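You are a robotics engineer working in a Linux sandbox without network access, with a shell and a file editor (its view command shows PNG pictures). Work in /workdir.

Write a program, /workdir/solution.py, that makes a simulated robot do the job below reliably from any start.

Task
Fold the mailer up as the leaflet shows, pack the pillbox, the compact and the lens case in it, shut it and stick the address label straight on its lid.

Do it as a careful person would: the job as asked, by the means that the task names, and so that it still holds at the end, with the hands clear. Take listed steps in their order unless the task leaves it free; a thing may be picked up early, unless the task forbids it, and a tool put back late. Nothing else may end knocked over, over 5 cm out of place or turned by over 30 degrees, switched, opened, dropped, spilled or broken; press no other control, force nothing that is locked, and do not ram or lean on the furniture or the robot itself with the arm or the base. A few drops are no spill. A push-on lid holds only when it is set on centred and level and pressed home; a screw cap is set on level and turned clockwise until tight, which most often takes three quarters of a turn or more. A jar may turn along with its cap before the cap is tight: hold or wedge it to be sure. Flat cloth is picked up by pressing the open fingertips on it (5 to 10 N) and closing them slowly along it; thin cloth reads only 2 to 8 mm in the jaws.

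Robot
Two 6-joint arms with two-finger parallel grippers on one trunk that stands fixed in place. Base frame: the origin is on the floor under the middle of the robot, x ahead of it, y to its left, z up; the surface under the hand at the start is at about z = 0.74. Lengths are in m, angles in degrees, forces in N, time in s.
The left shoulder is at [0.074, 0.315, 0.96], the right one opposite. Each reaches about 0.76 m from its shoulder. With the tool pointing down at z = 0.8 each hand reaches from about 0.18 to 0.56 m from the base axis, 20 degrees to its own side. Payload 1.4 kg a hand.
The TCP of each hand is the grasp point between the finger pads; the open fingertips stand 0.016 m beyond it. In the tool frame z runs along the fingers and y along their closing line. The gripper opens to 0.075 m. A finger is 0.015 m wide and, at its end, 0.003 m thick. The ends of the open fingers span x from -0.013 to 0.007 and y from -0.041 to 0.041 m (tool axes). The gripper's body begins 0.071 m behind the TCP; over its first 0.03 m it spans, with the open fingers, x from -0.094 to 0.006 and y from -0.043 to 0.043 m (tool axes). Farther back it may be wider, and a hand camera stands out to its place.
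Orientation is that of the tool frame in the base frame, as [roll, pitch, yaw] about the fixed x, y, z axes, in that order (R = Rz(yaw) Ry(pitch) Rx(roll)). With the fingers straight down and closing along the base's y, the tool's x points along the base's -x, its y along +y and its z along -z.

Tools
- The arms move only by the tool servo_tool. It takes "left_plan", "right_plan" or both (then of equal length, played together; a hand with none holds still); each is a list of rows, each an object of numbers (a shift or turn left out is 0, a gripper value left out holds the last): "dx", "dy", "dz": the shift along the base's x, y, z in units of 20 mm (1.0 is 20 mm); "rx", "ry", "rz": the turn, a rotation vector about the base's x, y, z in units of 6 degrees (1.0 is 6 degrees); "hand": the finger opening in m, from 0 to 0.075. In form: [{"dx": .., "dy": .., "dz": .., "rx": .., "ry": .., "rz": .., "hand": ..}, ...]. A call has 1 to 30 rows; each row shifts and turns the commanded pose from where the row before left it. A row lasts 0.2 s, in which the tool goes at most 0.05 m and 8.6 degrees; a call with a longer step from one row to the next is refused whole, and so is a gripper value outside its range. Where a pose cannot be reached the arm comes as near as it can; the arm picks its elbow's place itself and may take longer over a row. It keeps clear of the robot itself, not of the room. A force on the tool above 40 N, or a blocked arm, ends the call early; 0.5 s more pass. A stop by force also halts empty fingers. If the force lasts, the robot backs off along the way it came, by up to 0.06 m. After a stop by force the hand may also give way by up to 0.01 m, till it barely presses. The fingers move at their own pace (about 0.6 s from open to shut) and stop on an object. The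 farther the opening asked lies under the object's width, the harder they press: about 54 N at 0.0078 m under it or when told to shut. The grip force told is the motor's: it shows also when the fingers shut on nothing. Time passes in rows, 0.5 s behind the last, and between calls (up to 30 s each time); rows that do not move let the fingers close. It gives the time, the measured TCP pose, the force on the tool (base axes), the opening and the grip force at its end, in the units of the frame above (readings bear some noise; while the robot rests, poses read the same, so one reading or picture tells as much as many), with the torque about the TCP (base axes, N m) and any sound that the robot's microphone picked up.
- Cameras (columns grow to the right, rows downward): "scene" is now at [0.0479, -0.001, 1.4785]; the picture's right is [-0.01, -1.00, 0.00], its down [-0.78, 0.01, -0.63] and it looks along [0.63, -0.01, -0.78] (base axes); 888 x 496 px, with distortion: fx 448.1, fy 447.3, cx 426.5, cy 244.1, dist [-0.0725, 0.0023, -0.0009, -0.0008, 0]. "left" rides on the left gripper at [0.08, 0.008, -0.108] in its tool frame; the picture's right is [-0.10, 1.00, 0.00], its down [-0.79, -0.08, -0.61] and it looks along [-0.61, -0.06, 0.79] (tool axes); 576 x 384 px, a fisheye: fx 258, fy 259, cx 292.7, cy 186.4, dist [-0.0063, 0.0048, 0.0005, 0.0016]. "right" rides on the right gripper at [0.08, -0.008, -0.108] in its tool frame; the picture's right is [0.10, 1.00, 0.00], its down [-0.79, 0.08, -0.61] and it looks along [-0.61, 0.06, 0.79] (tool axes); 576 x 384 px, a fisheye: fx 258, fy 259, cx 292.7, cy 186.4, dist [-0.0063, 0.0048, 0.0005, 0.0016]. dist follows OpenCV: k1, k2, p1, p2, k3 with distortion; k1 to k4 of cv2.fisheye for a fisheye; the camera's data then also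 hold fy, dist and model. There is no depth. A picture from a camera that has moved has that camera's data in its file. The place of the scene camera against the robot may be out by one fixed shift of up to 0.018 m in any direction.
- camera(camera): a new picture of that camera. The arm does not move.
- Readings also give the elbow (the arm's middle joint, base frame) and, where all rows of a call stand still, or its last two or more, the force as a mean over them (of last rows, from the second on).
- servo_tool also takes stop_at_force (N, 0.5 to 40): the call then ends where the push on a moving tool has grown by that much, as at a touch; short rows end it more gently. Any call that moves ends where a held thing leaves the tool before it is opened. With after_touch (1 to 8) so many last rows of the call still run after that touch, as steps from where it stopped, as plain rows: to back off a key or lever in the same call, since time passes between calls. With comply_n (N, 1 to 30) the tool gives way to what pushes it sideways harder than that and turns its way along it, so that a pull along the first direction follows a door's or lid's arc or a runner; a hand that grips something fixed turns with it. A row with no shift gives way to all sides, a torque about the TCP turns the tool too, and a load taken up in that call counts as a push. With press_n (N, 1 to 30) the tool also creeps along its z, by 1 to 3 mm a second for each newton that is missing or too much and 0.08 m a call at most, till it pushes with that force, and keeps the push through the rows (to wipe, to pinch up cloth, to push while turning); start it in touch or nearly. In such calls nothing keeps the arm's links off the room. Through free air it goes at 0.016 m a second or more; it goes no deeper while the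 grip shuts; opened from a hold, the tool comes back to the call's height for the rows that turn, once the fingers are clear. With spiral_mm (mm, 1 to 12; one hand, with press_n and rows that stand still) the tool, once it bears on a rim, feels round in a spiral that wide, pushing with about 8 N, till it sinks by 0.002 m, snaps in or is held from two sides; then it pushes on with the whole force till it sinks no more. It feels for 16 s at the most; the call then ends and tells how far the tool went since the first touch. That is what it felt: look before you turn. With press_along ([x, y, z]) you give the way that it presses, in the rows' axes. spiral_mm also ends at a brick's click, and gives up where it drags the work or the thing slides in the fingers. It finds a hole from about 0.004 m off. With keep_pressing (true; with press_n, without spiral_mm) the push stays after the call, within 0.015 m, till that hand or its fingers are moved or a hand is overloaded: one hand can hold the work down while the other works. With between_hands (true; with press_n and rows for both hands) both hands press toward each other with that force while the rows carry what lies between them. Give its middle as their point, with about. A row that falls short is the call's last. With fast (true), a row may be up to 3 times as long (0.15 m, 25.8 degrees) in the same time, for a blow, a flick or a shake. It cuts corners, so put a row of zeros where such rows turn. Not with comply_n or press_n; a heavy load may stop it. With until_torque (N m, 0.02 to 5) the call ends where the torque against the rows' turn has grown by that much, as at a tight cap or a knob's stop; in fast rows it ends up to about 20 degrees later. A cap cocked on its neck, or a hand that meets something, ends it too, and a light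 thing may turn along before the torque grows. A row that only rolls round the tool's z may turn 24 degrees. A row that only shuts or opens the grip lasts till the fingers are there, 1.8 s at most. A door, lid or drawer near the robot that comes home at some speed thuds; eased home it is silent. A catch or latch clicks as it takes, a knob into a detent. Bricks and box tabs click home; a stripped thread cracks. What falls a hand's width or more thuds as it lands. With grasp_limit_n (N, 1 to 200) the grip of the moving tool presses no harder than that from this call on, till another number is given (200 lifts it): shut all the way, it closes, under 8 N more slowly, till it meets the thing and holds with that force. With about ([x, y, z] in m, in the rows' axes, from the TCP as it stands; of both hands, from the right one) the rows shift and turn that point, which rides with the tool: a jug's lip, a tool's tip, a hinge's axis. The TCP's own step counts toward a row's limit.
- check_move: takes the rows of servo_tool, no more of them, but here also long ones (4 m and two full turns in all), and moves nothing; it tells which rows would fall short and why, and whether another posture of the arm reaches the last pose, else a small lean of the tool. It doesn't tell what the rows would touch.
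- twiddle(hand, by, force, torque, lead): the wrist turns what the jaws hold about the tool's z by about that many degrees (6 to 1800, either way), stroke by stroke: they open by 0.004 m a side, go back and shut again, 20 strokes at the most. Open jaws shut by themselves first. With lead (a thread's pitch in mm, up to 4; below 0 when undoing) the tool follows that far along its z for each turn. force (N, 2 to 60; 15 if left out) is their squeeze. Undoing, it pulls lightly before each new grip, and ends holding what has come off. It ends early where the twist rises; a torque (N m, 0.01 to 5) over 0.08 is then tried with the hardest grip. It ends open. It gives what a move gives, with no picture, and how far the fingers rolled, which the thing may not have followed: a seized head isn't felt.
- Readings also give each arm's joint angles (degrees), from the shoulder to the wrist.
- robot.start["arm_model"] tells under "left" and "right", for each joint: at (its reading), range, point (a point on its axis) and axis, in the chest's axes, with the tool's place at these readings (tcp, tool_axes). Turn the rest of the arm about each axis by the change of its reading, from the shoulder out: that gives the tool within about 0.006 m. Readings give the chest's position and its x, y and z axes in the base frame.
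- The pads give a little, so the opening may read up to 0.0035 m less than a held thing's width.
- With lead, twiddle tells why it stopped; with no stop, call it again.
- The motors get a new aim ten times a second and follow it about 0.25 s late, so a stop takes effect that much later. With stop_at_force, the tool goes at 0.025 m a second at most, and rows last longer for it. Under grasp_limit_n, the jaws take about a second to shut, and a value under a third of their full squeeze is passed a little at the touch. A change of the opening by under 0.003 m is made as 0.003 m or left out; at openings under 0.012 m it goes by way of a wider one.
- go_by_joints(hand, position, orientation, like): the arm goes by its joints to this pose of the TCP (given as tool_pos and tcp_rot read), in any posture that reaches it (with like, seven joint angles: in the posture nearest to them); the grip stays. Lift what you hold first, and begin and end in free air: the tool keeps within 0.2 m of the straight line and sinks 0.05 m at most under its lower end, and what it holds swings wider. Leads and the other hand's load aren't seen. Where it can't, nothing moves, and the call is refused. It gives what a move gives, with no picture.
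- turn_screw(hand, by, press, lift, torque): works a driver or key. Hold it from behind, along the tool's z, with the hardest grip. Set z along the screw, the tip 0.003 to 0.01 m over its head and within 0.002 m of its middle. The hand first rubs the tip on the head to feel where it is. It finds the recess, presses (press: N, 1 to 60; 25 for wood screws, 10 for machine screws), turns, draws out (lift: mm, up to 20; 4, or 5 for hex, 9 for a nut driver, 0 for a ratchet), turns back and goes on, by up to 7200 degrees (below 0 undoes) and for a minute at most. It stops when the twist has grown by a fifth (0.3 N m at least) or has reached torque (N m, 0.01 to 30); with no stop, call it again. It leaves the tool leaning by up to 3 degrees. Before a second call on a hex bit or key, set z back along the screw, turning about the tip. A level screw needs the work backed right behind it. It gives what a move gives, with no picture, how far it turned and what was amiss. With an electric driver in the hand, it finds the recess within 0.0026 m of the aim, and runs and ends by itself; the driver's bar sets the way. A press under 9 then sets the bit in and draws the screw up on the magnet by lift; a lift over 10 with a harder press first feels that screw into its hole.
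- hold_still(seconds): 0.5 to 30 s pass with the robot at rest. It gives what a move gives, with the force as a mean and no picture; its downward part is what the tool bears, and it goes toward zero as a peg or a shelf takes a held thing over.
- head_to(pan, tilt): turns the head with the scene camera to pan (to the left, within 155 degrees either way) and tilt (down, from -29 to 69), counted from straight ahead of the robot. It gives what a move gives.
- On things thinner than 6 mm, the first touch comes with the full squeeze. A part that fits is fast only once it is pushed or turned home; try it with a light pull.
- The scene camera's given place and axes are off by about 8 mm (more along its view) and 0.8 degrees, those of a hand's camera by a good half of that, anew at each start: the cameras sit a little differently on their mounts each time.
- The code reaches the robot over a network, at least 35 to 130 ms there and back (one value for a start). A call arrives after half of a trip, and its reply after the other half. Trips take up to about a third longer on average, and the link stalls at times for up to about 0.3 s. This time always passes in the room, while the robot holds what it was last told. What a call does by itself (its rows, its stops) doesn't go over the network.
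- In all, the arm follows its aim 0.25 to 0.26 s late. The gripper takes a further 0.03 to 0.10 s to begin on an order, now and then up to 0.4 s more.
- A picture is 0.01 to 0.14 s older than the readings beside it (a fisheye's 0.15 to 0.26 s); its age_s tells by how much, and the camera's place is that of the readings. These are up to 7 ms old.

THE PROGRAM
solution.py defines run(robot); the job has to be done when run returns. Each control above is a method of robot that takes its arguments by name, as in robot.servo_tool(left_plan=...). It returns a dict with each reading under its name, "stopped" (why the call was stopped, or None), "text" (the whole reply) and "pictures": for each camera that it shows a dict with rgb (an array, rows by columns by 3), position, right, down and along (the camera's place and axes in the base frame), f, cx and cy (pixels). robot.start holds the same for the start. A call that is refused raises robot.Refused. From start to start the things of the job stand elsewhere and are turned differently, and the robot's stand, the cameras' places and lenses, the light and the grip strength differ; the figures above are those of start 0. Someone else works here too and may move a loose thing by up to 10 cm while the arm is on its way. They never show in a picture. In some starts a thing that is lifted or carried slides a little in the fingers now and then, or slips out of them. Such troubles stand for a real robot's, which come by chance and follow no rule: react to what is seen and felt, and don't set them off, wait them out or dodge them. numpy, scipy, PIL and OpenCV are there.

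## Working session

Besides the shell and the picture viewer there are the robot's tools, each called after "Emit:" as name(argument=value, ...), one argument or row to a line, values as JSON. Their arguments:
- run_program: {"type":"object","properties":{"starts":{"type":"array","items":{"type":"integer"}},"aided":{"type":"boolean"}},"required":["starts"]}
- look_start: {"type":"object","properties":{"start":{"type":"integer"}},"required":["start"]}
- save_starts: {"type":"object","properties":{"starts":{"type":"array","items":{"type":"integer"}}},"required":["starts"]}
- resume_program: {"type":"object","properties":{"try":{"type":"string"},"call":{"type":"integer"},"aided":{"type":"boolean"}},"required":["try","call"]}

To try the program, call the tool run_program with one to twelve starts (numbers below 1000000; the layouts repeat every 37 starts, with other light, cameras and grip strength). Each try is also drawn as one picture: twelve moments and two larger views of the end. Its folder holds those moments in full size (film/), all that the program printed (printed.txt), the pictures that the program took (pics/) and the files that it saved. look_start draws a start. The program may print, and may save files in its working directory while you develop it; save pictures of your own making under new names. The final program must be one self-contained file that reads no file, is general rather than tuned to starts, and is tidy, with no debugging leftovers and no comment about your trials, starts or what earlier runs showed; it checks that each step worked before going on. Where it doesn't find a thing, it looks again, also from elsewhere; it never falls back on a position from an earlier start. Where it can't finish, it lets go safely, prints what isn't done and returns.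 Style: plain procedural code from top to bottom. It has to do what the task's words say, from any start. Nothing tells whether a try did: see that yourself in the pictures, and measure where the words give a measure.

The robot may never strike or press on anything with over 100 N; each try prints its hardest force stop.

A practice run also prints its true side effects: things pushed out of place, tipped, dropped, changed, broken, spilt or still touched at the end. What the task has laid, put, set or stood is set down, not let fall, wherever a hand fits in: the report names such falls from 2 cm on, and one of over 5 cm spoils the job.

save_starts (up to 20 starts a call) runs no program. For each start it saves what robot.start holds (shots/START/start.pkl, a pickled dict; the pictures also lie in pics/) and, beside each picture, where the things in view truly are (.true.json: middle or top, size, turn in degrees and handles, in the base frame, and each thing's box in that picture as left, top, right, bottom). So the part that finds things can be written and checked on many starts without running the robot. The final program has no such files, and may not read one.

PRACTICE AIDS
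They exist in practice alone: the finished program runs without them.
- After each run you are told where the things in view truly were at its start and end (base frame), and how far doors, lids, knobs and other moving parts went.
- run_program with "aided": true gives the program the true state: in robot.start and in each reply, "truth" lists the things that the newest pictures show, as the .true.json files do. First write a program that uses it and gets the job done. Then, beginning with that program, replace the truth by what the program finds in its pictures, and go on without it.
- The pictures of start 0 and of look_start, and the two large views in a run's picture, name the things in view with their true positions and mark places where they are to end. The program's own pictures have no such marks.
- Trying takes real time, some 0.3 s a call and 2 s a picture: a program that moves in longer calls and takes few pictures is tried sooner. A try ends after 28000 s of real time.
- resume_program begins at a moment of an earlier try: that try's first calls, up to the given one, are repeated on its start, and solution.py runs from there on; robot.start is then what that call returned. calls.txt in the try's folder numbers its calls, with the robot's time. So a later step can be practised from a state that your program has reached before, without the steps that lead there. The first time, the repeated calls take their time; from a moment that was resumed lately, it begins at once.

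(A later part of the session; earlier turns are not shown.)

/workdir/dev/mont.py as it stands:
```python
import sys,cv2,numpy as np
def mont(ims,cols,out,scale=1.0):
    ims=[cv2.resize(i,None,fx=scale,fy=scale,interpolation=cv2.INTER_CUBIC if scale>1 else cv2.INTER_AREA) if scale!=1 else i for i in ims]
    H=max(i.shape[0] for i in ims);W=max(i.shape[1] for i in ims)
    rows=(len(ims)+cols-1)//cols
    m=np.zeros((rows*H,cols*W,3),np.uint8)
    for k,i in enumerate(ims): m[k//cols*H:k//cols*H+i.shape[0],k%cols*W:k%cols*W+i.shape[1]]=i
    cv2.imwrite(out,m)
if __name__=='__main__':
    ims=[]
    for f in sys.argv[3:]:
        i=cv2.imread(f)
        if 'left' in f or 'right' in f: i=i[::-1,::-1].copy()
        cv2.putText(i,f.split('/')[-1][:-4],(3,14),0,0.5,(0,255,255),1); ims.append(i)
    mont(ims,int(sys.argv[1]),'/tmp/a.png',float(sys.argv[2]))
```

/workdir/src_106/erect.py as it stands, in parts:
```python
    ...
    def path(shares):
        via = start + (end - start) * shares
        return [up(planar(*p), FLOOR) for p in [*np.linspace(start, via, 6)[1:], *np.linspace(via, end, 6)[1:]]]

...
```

View /tmp/a.png

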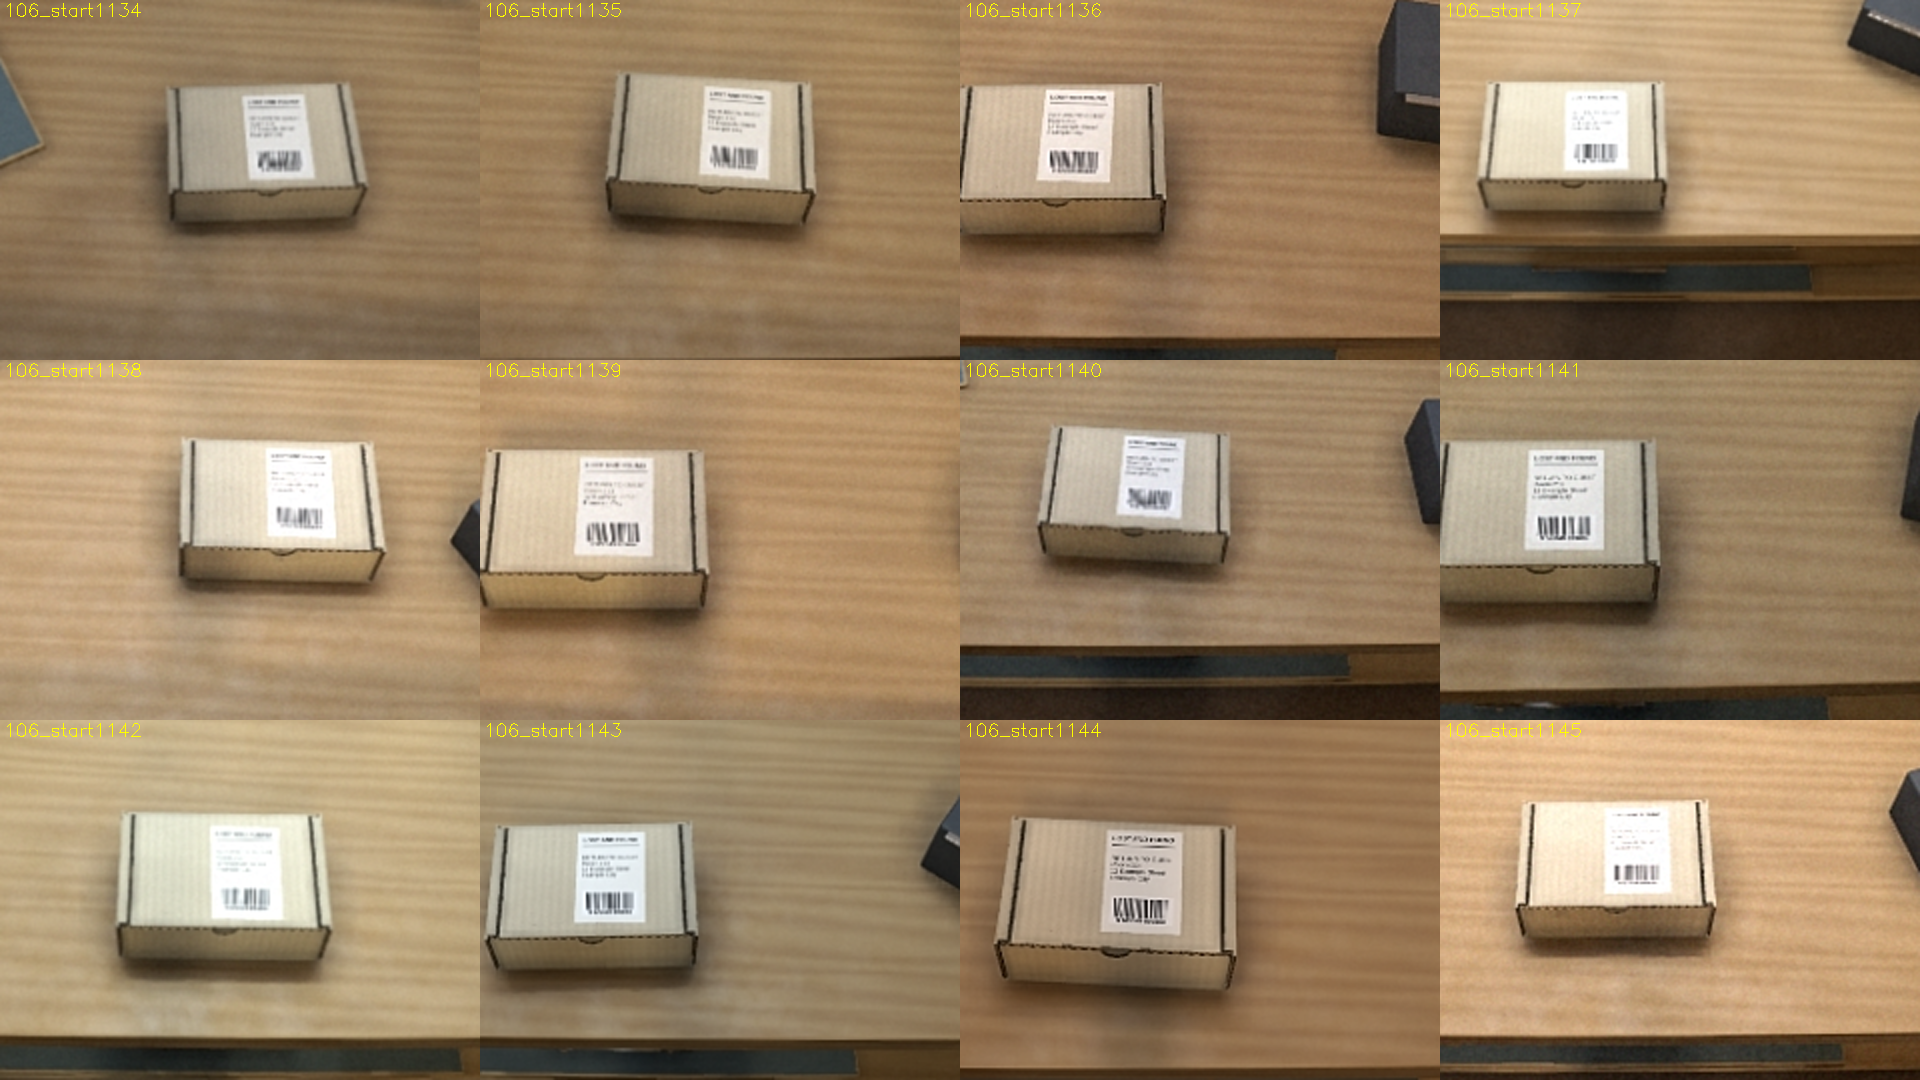

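View /workdir/runs/106_start1137/film.png

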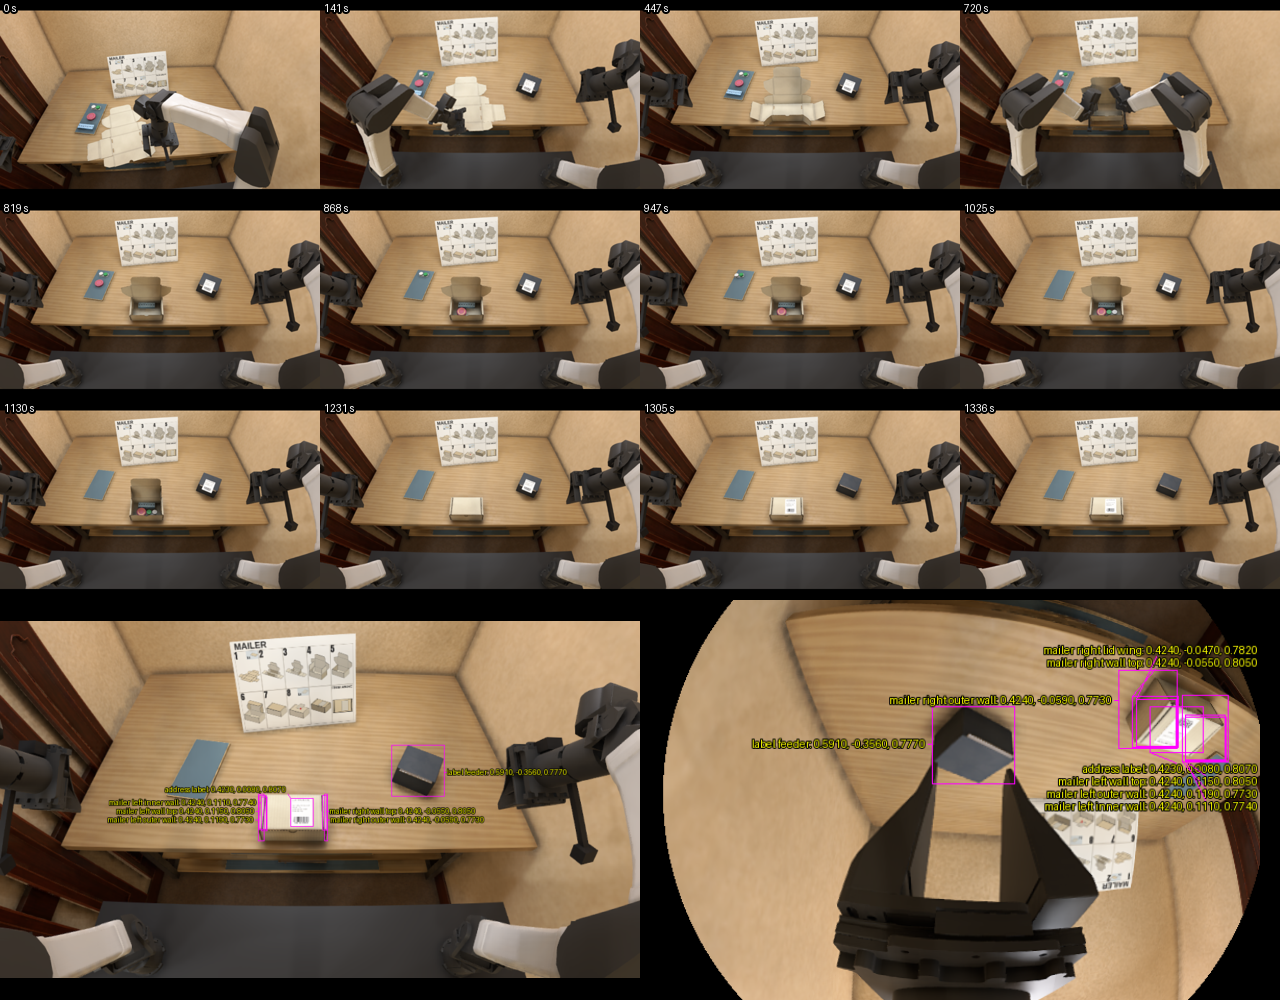

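```bash
cd /workdir && cat > dev/inside.py <<'E'
import sys,glob,cv2,os
sys.path.append('/workdir/dev')
from mont import mont
ims=[]
for p in sys.argv[1:]:
  for d in sorted(glob.glob('/workdir/runs/%s*'%p)):
    fs=sorted(glob.glob(d+'/pics/*.png'),key=lambda f:int(os.path.basename(f).split('_')[0]))
    k=max(i for i,f in enumerate(fs) if f.endswith('left.png'))
    r=[i for i,f in enumerate(fs) if f.endswith('right.png') and i>k]
    f=fs[r[0]-5] if r else fs[-1]
    i=cv2.imread(f)[190:370,300:580].copy()
    i=cv2.resize(i,None,fx=1.7,fy=1.7,interpolation=cv2.INTER_CUBIC)
    cv2.putText(i,os.path.basename(d)+' '+os.path.basename(f),(3,16),0,0.6,(0,255,255),1);ims.append(i)
mont(ims,min(4,len(ims)),'/tmp/a.png',1.0)
E
python3 dev/inside.py 106; head -3 runs/106_start1143/calls.txt | cut -c1-250; for d in runs/106*; do echo $d; grep -i "stop\|thud" $d/calls.txt | cut -c1-200 | head -6; done
```

```text
1 2.0 s servo_tool
2 3.1 s head_to
3 3.2 s camera
runs/106_start1134
runs/106_start1135
runs/106_start1136
runs/106_start1137
runs/106_start1138
runs/106_start1139
runs/106_start1140
runs/106_start1141
runs/106_start1142
runs/106_start1143
runs/106_start1144
runs/106_start1145
```

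View /tmp/a.png

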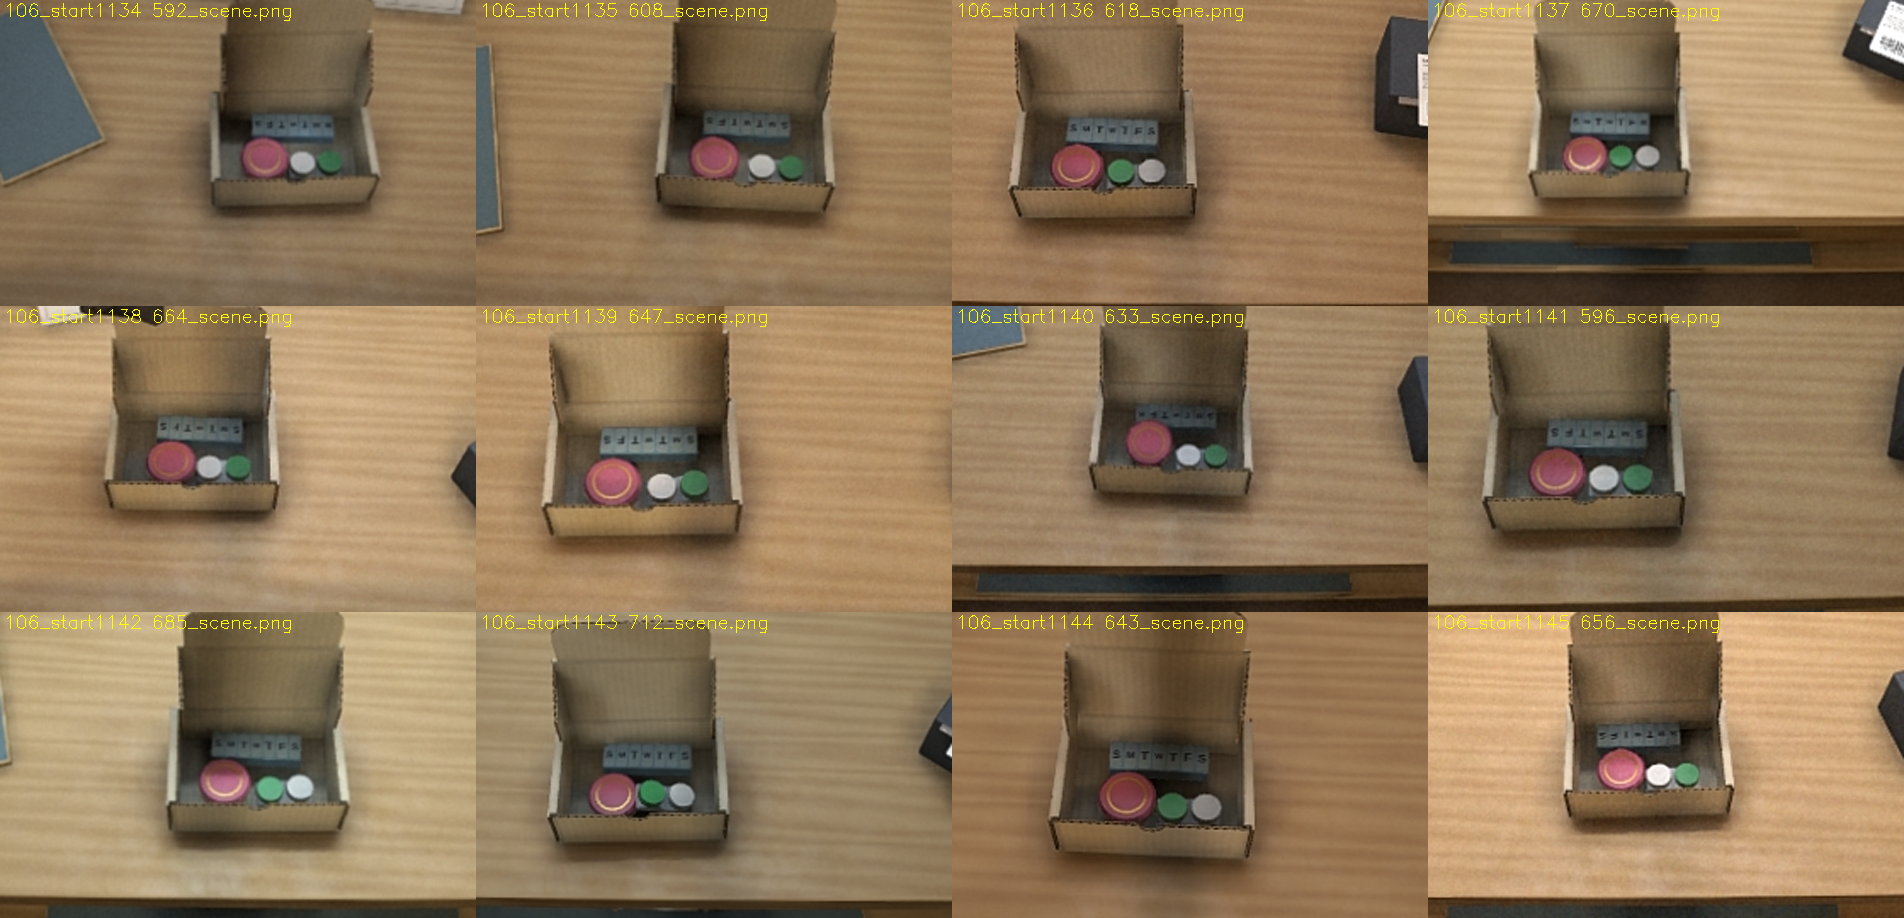

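Emit:
run_program(
  starts=[1110,1111,1113,1114,1115,1116,1117,1118,1119,1120,1133,1146],
  aided=false,
)

```text
start 1110: the program ran to its end; ended at 1288 s after 709 calls; force stops 0; side effects: none; picture: runs/107_start1110/film.png
truly, at the start (base frame, m): mailer middle [0.463, 0.016, 0.741], turned -89.0 degrees; pillbox middle [0.403, 0.433, 0.759], turned 62.0 degrees; mailer inside top [0.467, 0.016, 0.743], turned -89.0 degrees; compact middle [0.474, 0.395, 0.758], turned 62.0 degrees; lens case middle [0.544, 0.357, 0.758], turned 62.0 degrees; address label middle [0.436, -0.342, 0.815], turned -82.0 degrees; label feeder middle [0.474, -0.336, 0.777], turned -82.0 degrees; mailer right inner wall middle [0.466, -0.173, 0.741], turned to 0.0 degrees (shut 90.0, open 0.0); lost property board middle [0.478, 0.392, 0.745], turned 62.0 degrees; mailer right wall top middle [0.465, -0.139, 0.741], turned to 0.0 degrees (shut 90.0, open 0.0); mailer right front ear middle [0.378, -0.095, 0.741], turned to -0.0 degrees (shut 90.0, open 0.0); mailer right outer wall middle [0.465, -0.104, 0.741], turned to -0.0 degrees (shut 90.0, open 0.0)
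truly, at the end (base frame, m): lens case middle [0.425, -0.014, 0.751], turned -88.0 degrees; address label middle [0.437, -0.001, 0.805], turned -90.0 degrees; label feeder middle [0.474, -0.336, 0.777], turned -82.0 degrees; lost property board middle [0.478, 0.392, 0.745], turned 62.0 degrees; mailer left wall top middle [0.439, 0.103, 0.805], turned to 87.5 degrees (shut 90.0, open 0.0); mailer left outer wall middle [0.439, 0.106, 0.773], turned to 89.6 degrees (shut 90.0, open 0.0); mailer left inner wall middle [0.439, 0.099, 0.774], turned to 91.9 degrees (shut 90.0, open 0.0); mailer right wall top middle [0.44, -0.068, 0.805], turned to 85.2 degrees (shut 90.0, open 0.0)
truly, parts that move: mailer right inner wall turns from 90 (shut) to 0 (open) degrees: 0 at the start, -0.1 to 124.1 on the way, 94.1 at the end; mailer right wall top turns from 90 (shut) to 0 (open) degrees: 0 at the start, -0.1 to 87.5 on the way, 85.2 at the end; mailer right front ear turns from 90 (shut) to 0 (open) degrees: -0 at the start, -23.1 to 169 on the way, 89.5 at the end; mailer right outer wall turns from 90 (shut) to 0 (open) degrees: -0 at the start, -1.8 to 90.5 on the way, 89.6 at the end; mailer left inner wall turns from 90 (shut) to 0 (open) degrees: 0 at the start, 0 to 132 on the way, 91.9 at the end; mailer left wall top turns from 90 (shut) to 0 (open) degrees: 0 at the start, 0 to 88.6 on the way, 87.5 at the end; mailer left front ear turns from 90 (shut) to 0 (open) degrees: -0 at the start, -23.1 to 165.5 on the way, 89.5 at the end; mailer left outer wall turns from 90 (shut) to 0 (open) degrees: -0 at the start, -1.9 to 90.4 on the way, 89.6 at the end
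The mailer is packed, shut and labelled.

start 1111: the program ran to its end; ended at 1326 s after 698 calls; force stops 0; side effects: none; picture: runs/107_start1111/film.png
truly, at the start (base frame, m): mailer middle [0.467, -0.1, 0.741], turned -35.0 degrees; pillbox middle [0.566, 0.264, 0.759], turned -82.0 degrees; mailer inside top [0.47, -0.097, 0.743], turned -35.0 degrees; compact middle [0.486, 0.253, 0.758], turned -82.0 degrees; lens case middle [0.407, 0.241, 0.758], turned -82.0 degrees; address label middle [0.466, -0.494, 0.815], turned -92.0 degrees; mailer left front ear middle [0.328, -0.109, 0.741], turned to -0.0 degrees (shut 90.0, open 0.0); mailer front wall middle [0.418, -0.172, 0.741], turned to 0.0 degrees (shut 90.0, open 0.0); mailer left outer wall middle [0.369, -0.032, 0.741], turned to -0.0 degrees (shut 90.0, open 0.0); mailer left wall top middle [0.34, -0.012, 0.741], turned to 0.0 degrees (shut 90.0, open 0.0); mailer left inner wall middle [0.312, 0.007, 0.741], turned to 0.0 degrees (shut 90.0, open 0.0); mailer left back ear middle [0.426, 0.033, 0.741], turned to 0.0 degrees (shut 90.0, open 0.0); mailer right front ear middle [0.509, -0.234, 0.741], turned to -0.0 degrees (shut 90.0, open 0.0); mailer back wall middle [0.517, -0.028, 0.741], turned to -0.0 degrees (shut 90.0, open 0.0); mailer right outer wall middle [0.566, -0.168, 0.741], turned to -0.0 degrees (shut 90.0, open 0.0); mailer right wall top middle [0.595, -0.188, 0.741], turned to 0.0 degrees (shut 90.0, open 0.0)
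truly, at the end (base frame, m): mailer middle [0.416, -0.071, 0.741], turned -88.0 degrees; lens case middle [0.403, -0.107, 0.751], turned -86.0 degrees; address label middle [0.416, -0.087, 0.804], turned -88.0 degrees; label feeder middle [0.504, -0.496, 0.777], turned -92.0 degrees; mailer right wall top middle [0.42, -0.156, 0.805], turned to 90.1 degrees (shut 90.0, open 0.0); mailer right outer wall middle [0.42, -0.159, 0.773], turned to 89.6 degrees (shut 90.0, open 0.0); lost property board middle [0.482, 0.252, 0.745], turned -82.0 degrees; mailer right lid wing middle [0.42, -0.147, 0.779], turned to 91.7 degrees (shut 90.0, open 0.0); mailer right inner wall middle [0.419, -0.152, 0.774], turned to 89.2 degrees (shut 90.0, open 0.0); mailer lid middle [0.417, -0.071, 0.802], turned to 91.5 degrees (shut 90.0, open 0.0); mailer front wall middle [0.359, -0.073, 0.773], turned to 89.4 degrees (shut 90.0, open 0.0)
truly, parts that move: mailer left front ear turns from 90 (shut) to 0 (open) degrees: -0 at the start, -74.9 to 164.3 on the way, 89.5 at the end; mailer front wall turns from 90 (shut) to 0 (open) degrees: 0 at the start, -38.8 to 160.1 on the way, 89.4 at the end; mailer left outer wall turns from 90 (shut) to 0 (open) degrees: -0 at the start, -1.5 to 90.5 on the way, 89.6 at the end; mailer left wall top turns from 90 (shut) to 0 (open) degrees: 0 at the start, -0.2 to 87.8 on the way, 86.7 at the end; mailer left inner wall turns from 90 (shut) to 0 (open) degrees: 0 at the start, 0 to 133.8 on the way, 92.5 at the end; mailer left back ear turns from 90 (shut) to 0 (open) degrees: 0 at the start, 0 to 159.7 on the way, 90 at the end; mailer right front ear turns from 90 (shut) to 0 (open) degrees: -0 at the start, -74.9 to 172 on the way,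 89.5 at the end; mailer back wall turns from 90 (shut) to 0 (open) degrees: -0 at the start, -0.1 to 117.2 on the way, 90.9 at the end
The mailer is packed, shut and labelled.

start 1113: the program ran to its end; ended at 1231 s after 685 calls; force stops 0; side effects: none; picture: runs/107_start1113/film.png
truly, at the start (base frame, m): mailer middle [0.438, 0.052, 0.741], turned -97.0 degrees; pillbox middle [0.44, 0.349, 0.759], turned 78.0 degrees; mailer inside top [0.442, 0.051, 0.743], turned -97.0 degrees; compact middle [0.518, 0.333, 0.758], turned 78.0 degrees; lens case middle [0.596, 0.316, 0.758], turned 78.0 degrees; address label middle [0.429, -0.335, 0.815], turned -115.0 degrees; mailer right front ear middle [0.339, -0.047, 0.741], turned to -0.0 degrees (shut 90.0, open 0.0); mailer front wall middle [0.351, 0.062, 0.741], turned to 0.0 degrees (shut 90.0, open 0.0); mailer right outer wall middle [0.424, -0.068, 0.741], turned to -0.0 degrees (shut 90.0, open 0.0); mailer right wall top middle [0.42, -0.102, 0.741], turned to 0.0 degrees (shut 90.0, open 0.0); mailer right inner wall middle [0.416, -0.136, 0.741], turned to 0.0 degrees (shut 90.0, open 0.0); mailer right back ear middle [0.511, -0.068, 0.741], turned to 0.0 degrees (shut 90.0, open 0.0); mailer left front ear middle [0.365, 0.171, 0.741], turned to -0.0 degrees (shut 90.0, open 0.0); mailer back wall middle [0.525, 0.041, 0.741], turned to -0.0 degrees (shut 90.0, open 0.0); mailer left outer wall middle [0.452, 0.171, 0.741], turned to -0.0 degrees (shut 90.0, open 0.0); mailer left wall top middle [0.456, 0.205, 0.741], turned to 0.0 degrees (shut 90.0, open 0.0)
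truly, at the end (base frame, m): lens case middle [0.402, -0.005, 0.751], turned -90.0 degrees; address label middle [0.419, 0.012, 0.804], turned -92.0 degrees; label feeder middle [0.463, -0.35, 0.777], turned -115.0 degrees; lost property board middle [0.523, 0.332, 0.745], turned 78.0 degrees; mailer left wall top middle [0.421, 0.113, 0.805], turned to 87.5 degrees (shut 90.0, open 0.0); mailer left outer wall middle [0.421, 0.116, 0.773], turned to 89.6 degrees (shut 90.0, open 0.0); mailer left inner wall middle [0.421, 0.109, 0.774], turned to 91.8 degrees (shut 90.0, open 0.0); mailer right wall top middle [0.415, -0.057, 0.805], turned to 86.7 degrees (shut 90.0, open 0.0); mailer right outer wall middle [0.415, -0.061, 0.773], turned to 89.6 degrees (shut 90.0, open 0.0)
truly, parts that move: mailer right front ear turns from 90 (shut) to 0 (open) degrees: -0 at the start, -76.3 to 167.9 on the way, 89.5 at the end; mailer front wall turns from 90 (shut) to 0 (open) degrees: 0 at the start, -42.1 to 160.5 on the way, 89.4 at the end; mailer right outer wall turns from 90 (shut) to 0 (open) degrees: -0 at the start, -2.5 to 90.5 on the way, 89.6 at the end; mailer right wall top turns from 90 (shut) to 0 (open) degrees: 0 at the start, -0.2 to 88.9 on the way, 86.7 at the end; mailer right inner wall turns from 90 (shut) to 0 (open) degrees: 0 at the start, -0.1 to 128.9 on the way, 92.7 at the end; mailer right back ear turns from 90 (shut) to 0 (open) degrees: 0 at the start, -0.1 to 159.2 on the way, 89.5 at the end; mailer left front ear turns from 90 (shut) to 0 (open) degrees: -0 at the start, -76.3 to 162.8 on the way, 89.5 at the end; mailer back wall turns from 90 (shut) to 0 (open) degrees: -0 at the start, -0.3 to 115.4 on the way, 90.9 at the end
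The mailer is packed, shut and labelled.

start 1114: the program ran to its end; ended at 1230 s after 664 calls; force stops 0; side effects: none; picture: runs/107_start1114/film.png
truly, at the start (base frame, m): mailer middle [0.459, -0.221, 0.741], turned -63.0 degrees; pillbox middle [0.509, 0.158, 0.759], turned 139.0 degrees; mailer inside top [0.463, -0.219, 0.743], turned -63.0 degrees; compact middle [0.561, 0.219, 0.758], turned 139.0 degrees; lens case middle [0.614, 0.279, 0.758], turned 139.0 degrees; address label middle [0.47, -0.498, 0.815], turned -108.0 degrees; mailer front wall middle [0.382, -0.261, 0.741], turned to 0.0 degrees (shut 90.0, open 0.0); mailer left front ear middle [0.332, -0.163, 0.741], turned to -0.0 degrees (shut 90.0, open 0.0); mailer left outer wall middle [0.404, -0.114, 0.741], turned to -0.0 degrees (shut 90.0, open 0.0); mailer right front ear middle [0.433, -0.358, 0.741], turned to -0.0 degrees (shut 90.0, open 0.0); mailer left wall top middle [0.388, -0.083, 0.741], turned to 0.0 degrees (shut 90.0, open 0.0); mailer left inner wall middle [0.372, -0.053, 0.741], turned to 0.0 degrees (shut 90.0, open 0.0); mailer right outer wall middle [0.515, -0.327, 0.741], turned to -0.0 degrees (shut 90.0, open 0.0); mailer back wall middle [0.538, -0.18, 0.741], turned to -0.0 degrees (shut 90.0, open 0.0); mailer left back ear middle [0.485, -0.083, 0.741], turned to 0.0 degrees (shut 90.0, open 0.0); mailer right wall top middle [0.531, -0.358, 0.741], turned to 0.0 degrees (shut 90.0, open 0.0)
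truly, at the end (base frame, m): mailer middle [0.428, -0.052, 0.741], turned -87.0 degrees; lens case middle [0.415, -0.086, 0.751], turned 94.0 degrees; address label middle [0.431, -0.071, 0.805], turned -87.0 degrees; label feeder middle [0.506, -0.51, 0.777], turned -108.0 degrees; mailer right wall top middle [0.433, -0.137, 0.805], turned to 88.9 degrees (shut 90.0, open 0.0); mailer right front ear middle [0.401, -0.139, 0.772], turned to 89.5 degrees (shut 90.0, open 0.0); mailer right outer wall middle [0.433, -0.141, 0.773], turned to 89.6 degrees (shut 90.0, open 0.0); mailer right lid wing middle [0.433, -0.128, 0.78], turned to 94.0 degrees (shut 90.0, open 0.0); mailer right inner wall middle [0.433, -0.134, 0.774], turned to 90.4 degrees (shut 90.0, open 0.0); mailer lid middle [0.429, -0.052, 0.804], turned to 89.8 degrees (shut 90.0, open 0.0); mailer tuck flap middle [0.375, -0.055, 0.775], turned to 89.8 degrees (shut 90.0, open 0.0); mailer front wall middle [0.372, -0.055, 0.773], turned to 89.3 degrees (shut 90.0, open 0.0)
truly, parts that move: mailer front wall turns from 90 (shut) to 0 (open) degrees: 0 at the start, -45.6 to 160.3 on the way, 89.3 at the end; mailer left front ear turns from 90 (shut) to 0 (open) degrees: -0 at the start, -75.7 to 165.9 on the way, 89.5 at the end; mailer left outer wall turns from 90 (shut) to 0 (open) degrees: -0 at the start, -2.6 to 90.5 on the way, 89.6 at the end; mailer right front ear turns from 90 (shut) to 0 (open) degrees: -0 at the start, -75.7 to 169.3 on the way, 89.5 at the end; mailer left wall top turns from 90 (shut) to 0 (open) degrees: 0 at the start, -0.1 to 87.8 on the way, 86.7 at the end; mailer left inner wall turns from 90 (shut) to 0 (open) degrees: 0 at the start, -0.2 to 138.6 on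 the way, 92.7 at the end; mailer right outer wall turns from 90 (shut) to 0 (open) degrees: -0 at the start, -2.7 to 90.4 on the way, 89.6 at the end; mailer back wall turns from 90 (shut) to 0 (open) degrees: -0 at the start, -0 to 138.3 on the way, 91 at the end
The mailer is packed, shut and labelled.

start 1115: the program ran to its end; ended at 1275 s after 680 calls; force stops 0; side effects: none; picture: runs/107_start1115/film.png
truly, at the start (base frame, m): mailer middle [0.413, -0.009, 0.741], turned -66.0 degrees; pillbox middle [0.539, 0.242, 0.759], turned -146.0 degrees; mailer inside top [0.417, -0.008, 0.743], turned -66.0 degrees; compact middle [0.494, 0.308, 0.758], turned -146.0 degrees; lens case middle [0.45, 0.375, 0.758], turned -146.0 degrees; address label middle [0.376, -0.458, 0.815], turned -82.0 degrees; mailer front wall middle [0.333, -0.044, 0.741], turned to 0.0 degrees (shut 90.0, open 0.0); mailer right front ear middle [0.378, -0.145, 0.741], turned to -0.0 degrees (shut 90.0, open 0.0); mailer left front ear middle [0.29, 0.057, 0.741], turned to -0.0 degrees (shut 90.0, open 0.0); mailer right outer wall middle [0.461, -0.119, 0.741], turned to -0.0 degrees (shut 90.0, open 0.0); mailer right wall top middle [0.475, -0.151, 0.741], turned to 0.0 degrees (shut 90.0, open 0.0); mailer left outer wall middle [0.365, 0.101, 0.741], turned to -0.0 degrees (shut 90.0, open 0.0); mailer right inner wall middle [0.489, -0.183, 0.741], turned to 0.0 degrees (shut 90.0, open 0.0); mailer back wall middle [0.494, 0.026, 0.741], turned to -0.0 degrees (shut 90.0, open 0.0); mailer right back ear middle [0.537, -0.075, 0.741], turned to 0.0 degrees (shut 90.0, open 0.0); mailer left wall top middle [0.351, 0.133, 0.741], turned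 to 0.0 degrees (shut 90.0, open 0.0)
truly, at the end (base frame, m): lens case middle [0.405, -0.082, 0.751], turned 92.0 degrees; address label middle [0.419, -0.07, 0.805], turned -91.0 degrees; label feeder middle [0.414, -0.452, 0.777], turned -82.0 degrees; mailer right wall top middle [0.419, -0.137, 0.805], turned to 86.3 degrees (shut 90.0, open 0.0); mailer right outer wall middle [0.419, -0.14, 0.773], turned to 89.6 degrees (shut 90.0, open 0.0); lost property board middle [0.492, 0.312, 0.745], turned -146.0 degrees; mailer right inner wall middle [0.419, -0.133, 0.774], turned to 93.0 degrees (shut 90.0, open 0.0); mailer right lid wing middle [0.419, -0.127, 0.78], turned to 94.9 degrees (shut 90.0, open 0.0); mailer lid middle [0.418, -0.052, 0.803], turned to 90.4 degrees (shut 90.0, open 0.0); mailer tuck flap middle [0.363, -0.053, 0.774], turned to 89.2 degrees (shut 90.0, open 0.0); mailer front wall middle [0.36, -0.053, 0.773], turned to 89.4 degrees (shut 90.0, open 0.0)
truly, parts that move: mailer front wall turns from 90 (shut) to 0 (open) degrees: 0 at the start, -44.5 to 160.6 on the way, 89.4 at the end; mailer right front ear turns from 90 (shut) to 0 (open) degrees: -0 at the start, -76.5 to 165.4 on the way, 89.5 at the end; mailer left front ear turns from 90 (shut) to 0 (open) degrees: -0 at the start, -76.5 to 163.7 on the way, 89.5 at the end; mailer right outer wall turns from 90 (shut) to 0 (open) degrees: -0 at the start, -2.3 to 90.5 on the way, 89.6 at the end; mailer right wall top turns from 90 (shut) to 0 (open) degrees: 0 at the start, -0.1 to 88.5 on the way, 86.3 at the end; mailer left outer wall turns from 90 (shut) to 0 (open) degrees: -0 at the start, -2.1 to 90.5 on the way, 89.6 at the end; mailer right inner wall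 turns from 90 (shut) to 0 (open) degrees: 0 at the start, 0 to 136.6 on the way, 93 at the end; mailer back wall turns from 90 (shut) to 0 (open) degrees: -0 at the start, -0.1 to 138.5 on the way, 90.9 at the end
The mailer is packed, shut and labelled.

start 1116: the program ran to its end; ended at 1218 s after 676 calls; force stops 0; side effects: none; picture: runs/107_start1116/film.png
truly, at the start (base frame, m): mailer middle [0.439, 0.063, 0.741], turned -96.0 degrees; pillbox middle [0.456, 0.541, 0.759], turned -14.0 degrees; mailer inside top [0.443, 0.063, 0.743], turned -96.0 degrees; compact middle [0.438, 0.464, 0.758], turned -14.0 degrees; lens case middle [0.419, 0.386, 0.758], turned -14.0 degrees; address label middle [0.539, -0.284, 0.815], turned -123.0 degrees; mailer right front ear middle [0.341, -0.037, 0.741], turned to -0.0 degrees (shut 90.0, open 0.0); mailer front wall middle [0.352, 0.072, 0.741], turned to -0.0 degrees (shut 90.0, open 0.0); mailer right outer wall middle [0.426, -0.056, 0.741], turned to -0.0 degrees (shut 90.0, open 0.0); mailer left front ear middle [0.365, 0.182, 0.741], turned to -0.0 degrees (shut 90.0, open 0.0); mailer right wall top middle [0.423, -0.091, 0.741], turned to 0.0 degrees (shut 90.0, open 0.0); mailer right inner wall middle [0.419, -0.125, 0.741], turned to 0.0 degrees (shut 90.0, open 0.0); mailer left outer wall middle [0.452, 0.182, 0.741], turned to -0.0 degrees (shut 90.0, open 0.0); lost property board middle [0.436, 0.459, 0.745], turned -14.0 degrees; mailer right back ear middle [0.514, -0.056, 0.741], turned to 0.0 degrees (shut 90.0, open 0.0); mailer back wall middle [0.527, 0.054, 0.741], turned to -0.0 degrees (shut 90.0, open 0.0)
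truly, at the end (base frame, m): mailer middle [0.418, 0.074, 0.741], turned -90.0 degrees; lens case middle [0.404, 0.045, 0.751], turned -91.0 degrees; address label middle [0.42, 0.061, 0.804], turned -91.0 degrees; lost property board middle [0.436, 0.459, 0.745], turned -14.0 degrees; mailer left wall top middle [0.419, 0.159, 0.805], turned to 89.8 degrees (shut 90.0, open 0.0); mailer left outer wall middle [0.419, 0.162, 0.773], turned to 89.6 degrees (shut 90.0, open 0.0); mailer left inner wall middle [0.419, 0.155, 0.774], turned to 89.6 degrees (shut 90.0, open 0.0); mailer left lid wing middle [0.42, 0.149, 0.779], turned to 94.4 degrees (shut 90.0, open 0.0); label feeder middle [0.571, -0.305, 0.777], turned -123.0 degrees; mailer lid middle [0.418, 0.074, 0.802], turned to 91.5 degrees (shut 90.0, open 0.0); mailer front wall middle [0.361, 0.074, 0.773], turned to 89.4 degrees (shut 90.0, open 0.0); mailer tuck flap middle [0.364, 0.074, 0.772], turned to 88.1 degrees (shut 90.0, open 0.0)
truly, parts that move: mailer right front ear turns from 90 (shut) to 0 (open) degrees: -0 at the start, -74.7 to 166.6 on the way, 89.5 at the end; mailer front wall turns from 90 (shut) to 0 (open) degrees: -0 at the start, -38.7 to 160 on the way, 89.4 at the end; mailer right outer wall turns from 90 (shut) to 0 (open) degrees: -0 at the start, -1.3 to 90.4 on the way, 89.6 at the end; mailer left front ear turns from 90 (shut) to 0 (open) degrees: -0 at the start, -74.7 to 166.3 on the way, 89.5 at the end; mailer right wall top turns from 90 (shut) to 0 (open) degrees: 0 at the start, -0.1 to 87.7 on the way, 84.9 at the end; mailer right inner wall turns from 90 (shut) to 0 (open) degrees: 0 at the start, 0 to 130.9 on the way, 94.4 at the end; mailer left outer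 wall turns from 90 (shut) to 0 (open) degrees: -0 at the start, -1.5 to 90.4 on the way, 89.6 at the end; mailer right back ear turns from 90 (shut) to 0 (open) degrees: 0 at the start, 0 to 163.1 on the way, 89.5 at the end
The mailer is packed, shut and labelled.

start 1117: the program ran to its end; ended at 1334 s after 723 calls; force stops 1, the hardest at 40 N; side effects: none; picture: runs/107_start1117/film.png
truly, at the start (base frame, m): mailer middle [0.45, -0.112, 0.741], turned -117.0 degrees; pillbox middle [0.629, 0.223, 0.759], turned -167.0 degrees; mailer inside top [0.454, -0.114, 0.743], turned -117.0 degrees; compact middle [0.611, 0.301, 0.758], turned -167.0 degrees; lens case middle [0.593, 0.379, 0.758], turned -167.0 degrees; address label middle [0.465, -0.418, 0.815], turned -115.0 degrees; mailer right front ear middle [0.323, -0.17, 0.741], turned to -0.0 degrees (shut 90.0, open 0.0); mailer front wall middle [0.372, -0.072, 0.741], turned to 0.0 degrees (shut 90.0, open 0.0); mailer right outer wall middle [0.395, -0.218, 0.741], turned to -0.0 degrees (shut 90.0, open 0.0); mailer right wall top middle [0.379, -0.249, 0.741], turned to 0.0 degrees (shut 90.0, open 0.0); mailer left front ear middle [0.423, 0.026, 0.741], turned to -0.0 degrees (shut 90.0, open 0.0); mailer right inner wall middle [0.363, -0.28, 0.741], turned to 0.0 degrees (shut 90.0, open 0.0); mailer left outer wall middle [0.505, -0.005, 0.741], turned to -0.0 degrees (shut 90.0, open 0.0); mailer right back ear middle [0.477, -0.249, 0.741], turned to 0.0 degrees (shut 90.0, open 0.0); mailer back wall middle [0.528, -0.152, 0.741], turned to -0.0 degrees (shut 90.0, open 0.0); mailer left wall top middle [0.521, 0.026, 0.741], turned to 0.0 degrees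 (shut 90.0, open 0.0)
truly, at the end (base frame, m): lens case middle [0.41, -0.044, 0.751], turned 90.0 degrees; address label middle [0.427, -0.032, 0.806], turned -91.0 degrees; label feeder middle [0.5, -0.434, 0.777], turned -115.0 degrees; mailer right wall top middle [0.424, -0.099, 0.805], turned to 87.0 degrees (shut 90.0, open 0.0); mailer left wall top middle [0.427, 0.072, 0.805], turned to 86.4 degrees (shut 90.0, open 0.0); mailer right outer wall middle [0.424, -0.102, 0.773], turned to 89.6 degrees (shut 90.0, open 0.0); mailer right inner wall middle [0.425, -0.095, 0.774], turned to 92.3 degrees (shut 90.0, open 0.0); mailer right lid wing middle [0.425, -0.089, 0.781], turned to 92.7 degrees (shut 90.0, open 0.0); mailer left outer wall middle [0.427, 0.075, 0.773], turned to 89.6 degrees (shut 90.0, open 0.0); lost property board middle [0.61, 0.306, 0.745], turned -167.0 degrees; mailer left inner wall middle [0.427, 0.068, 0.774], turned to 92.9 degrees (shut 90.0, open 0.0)
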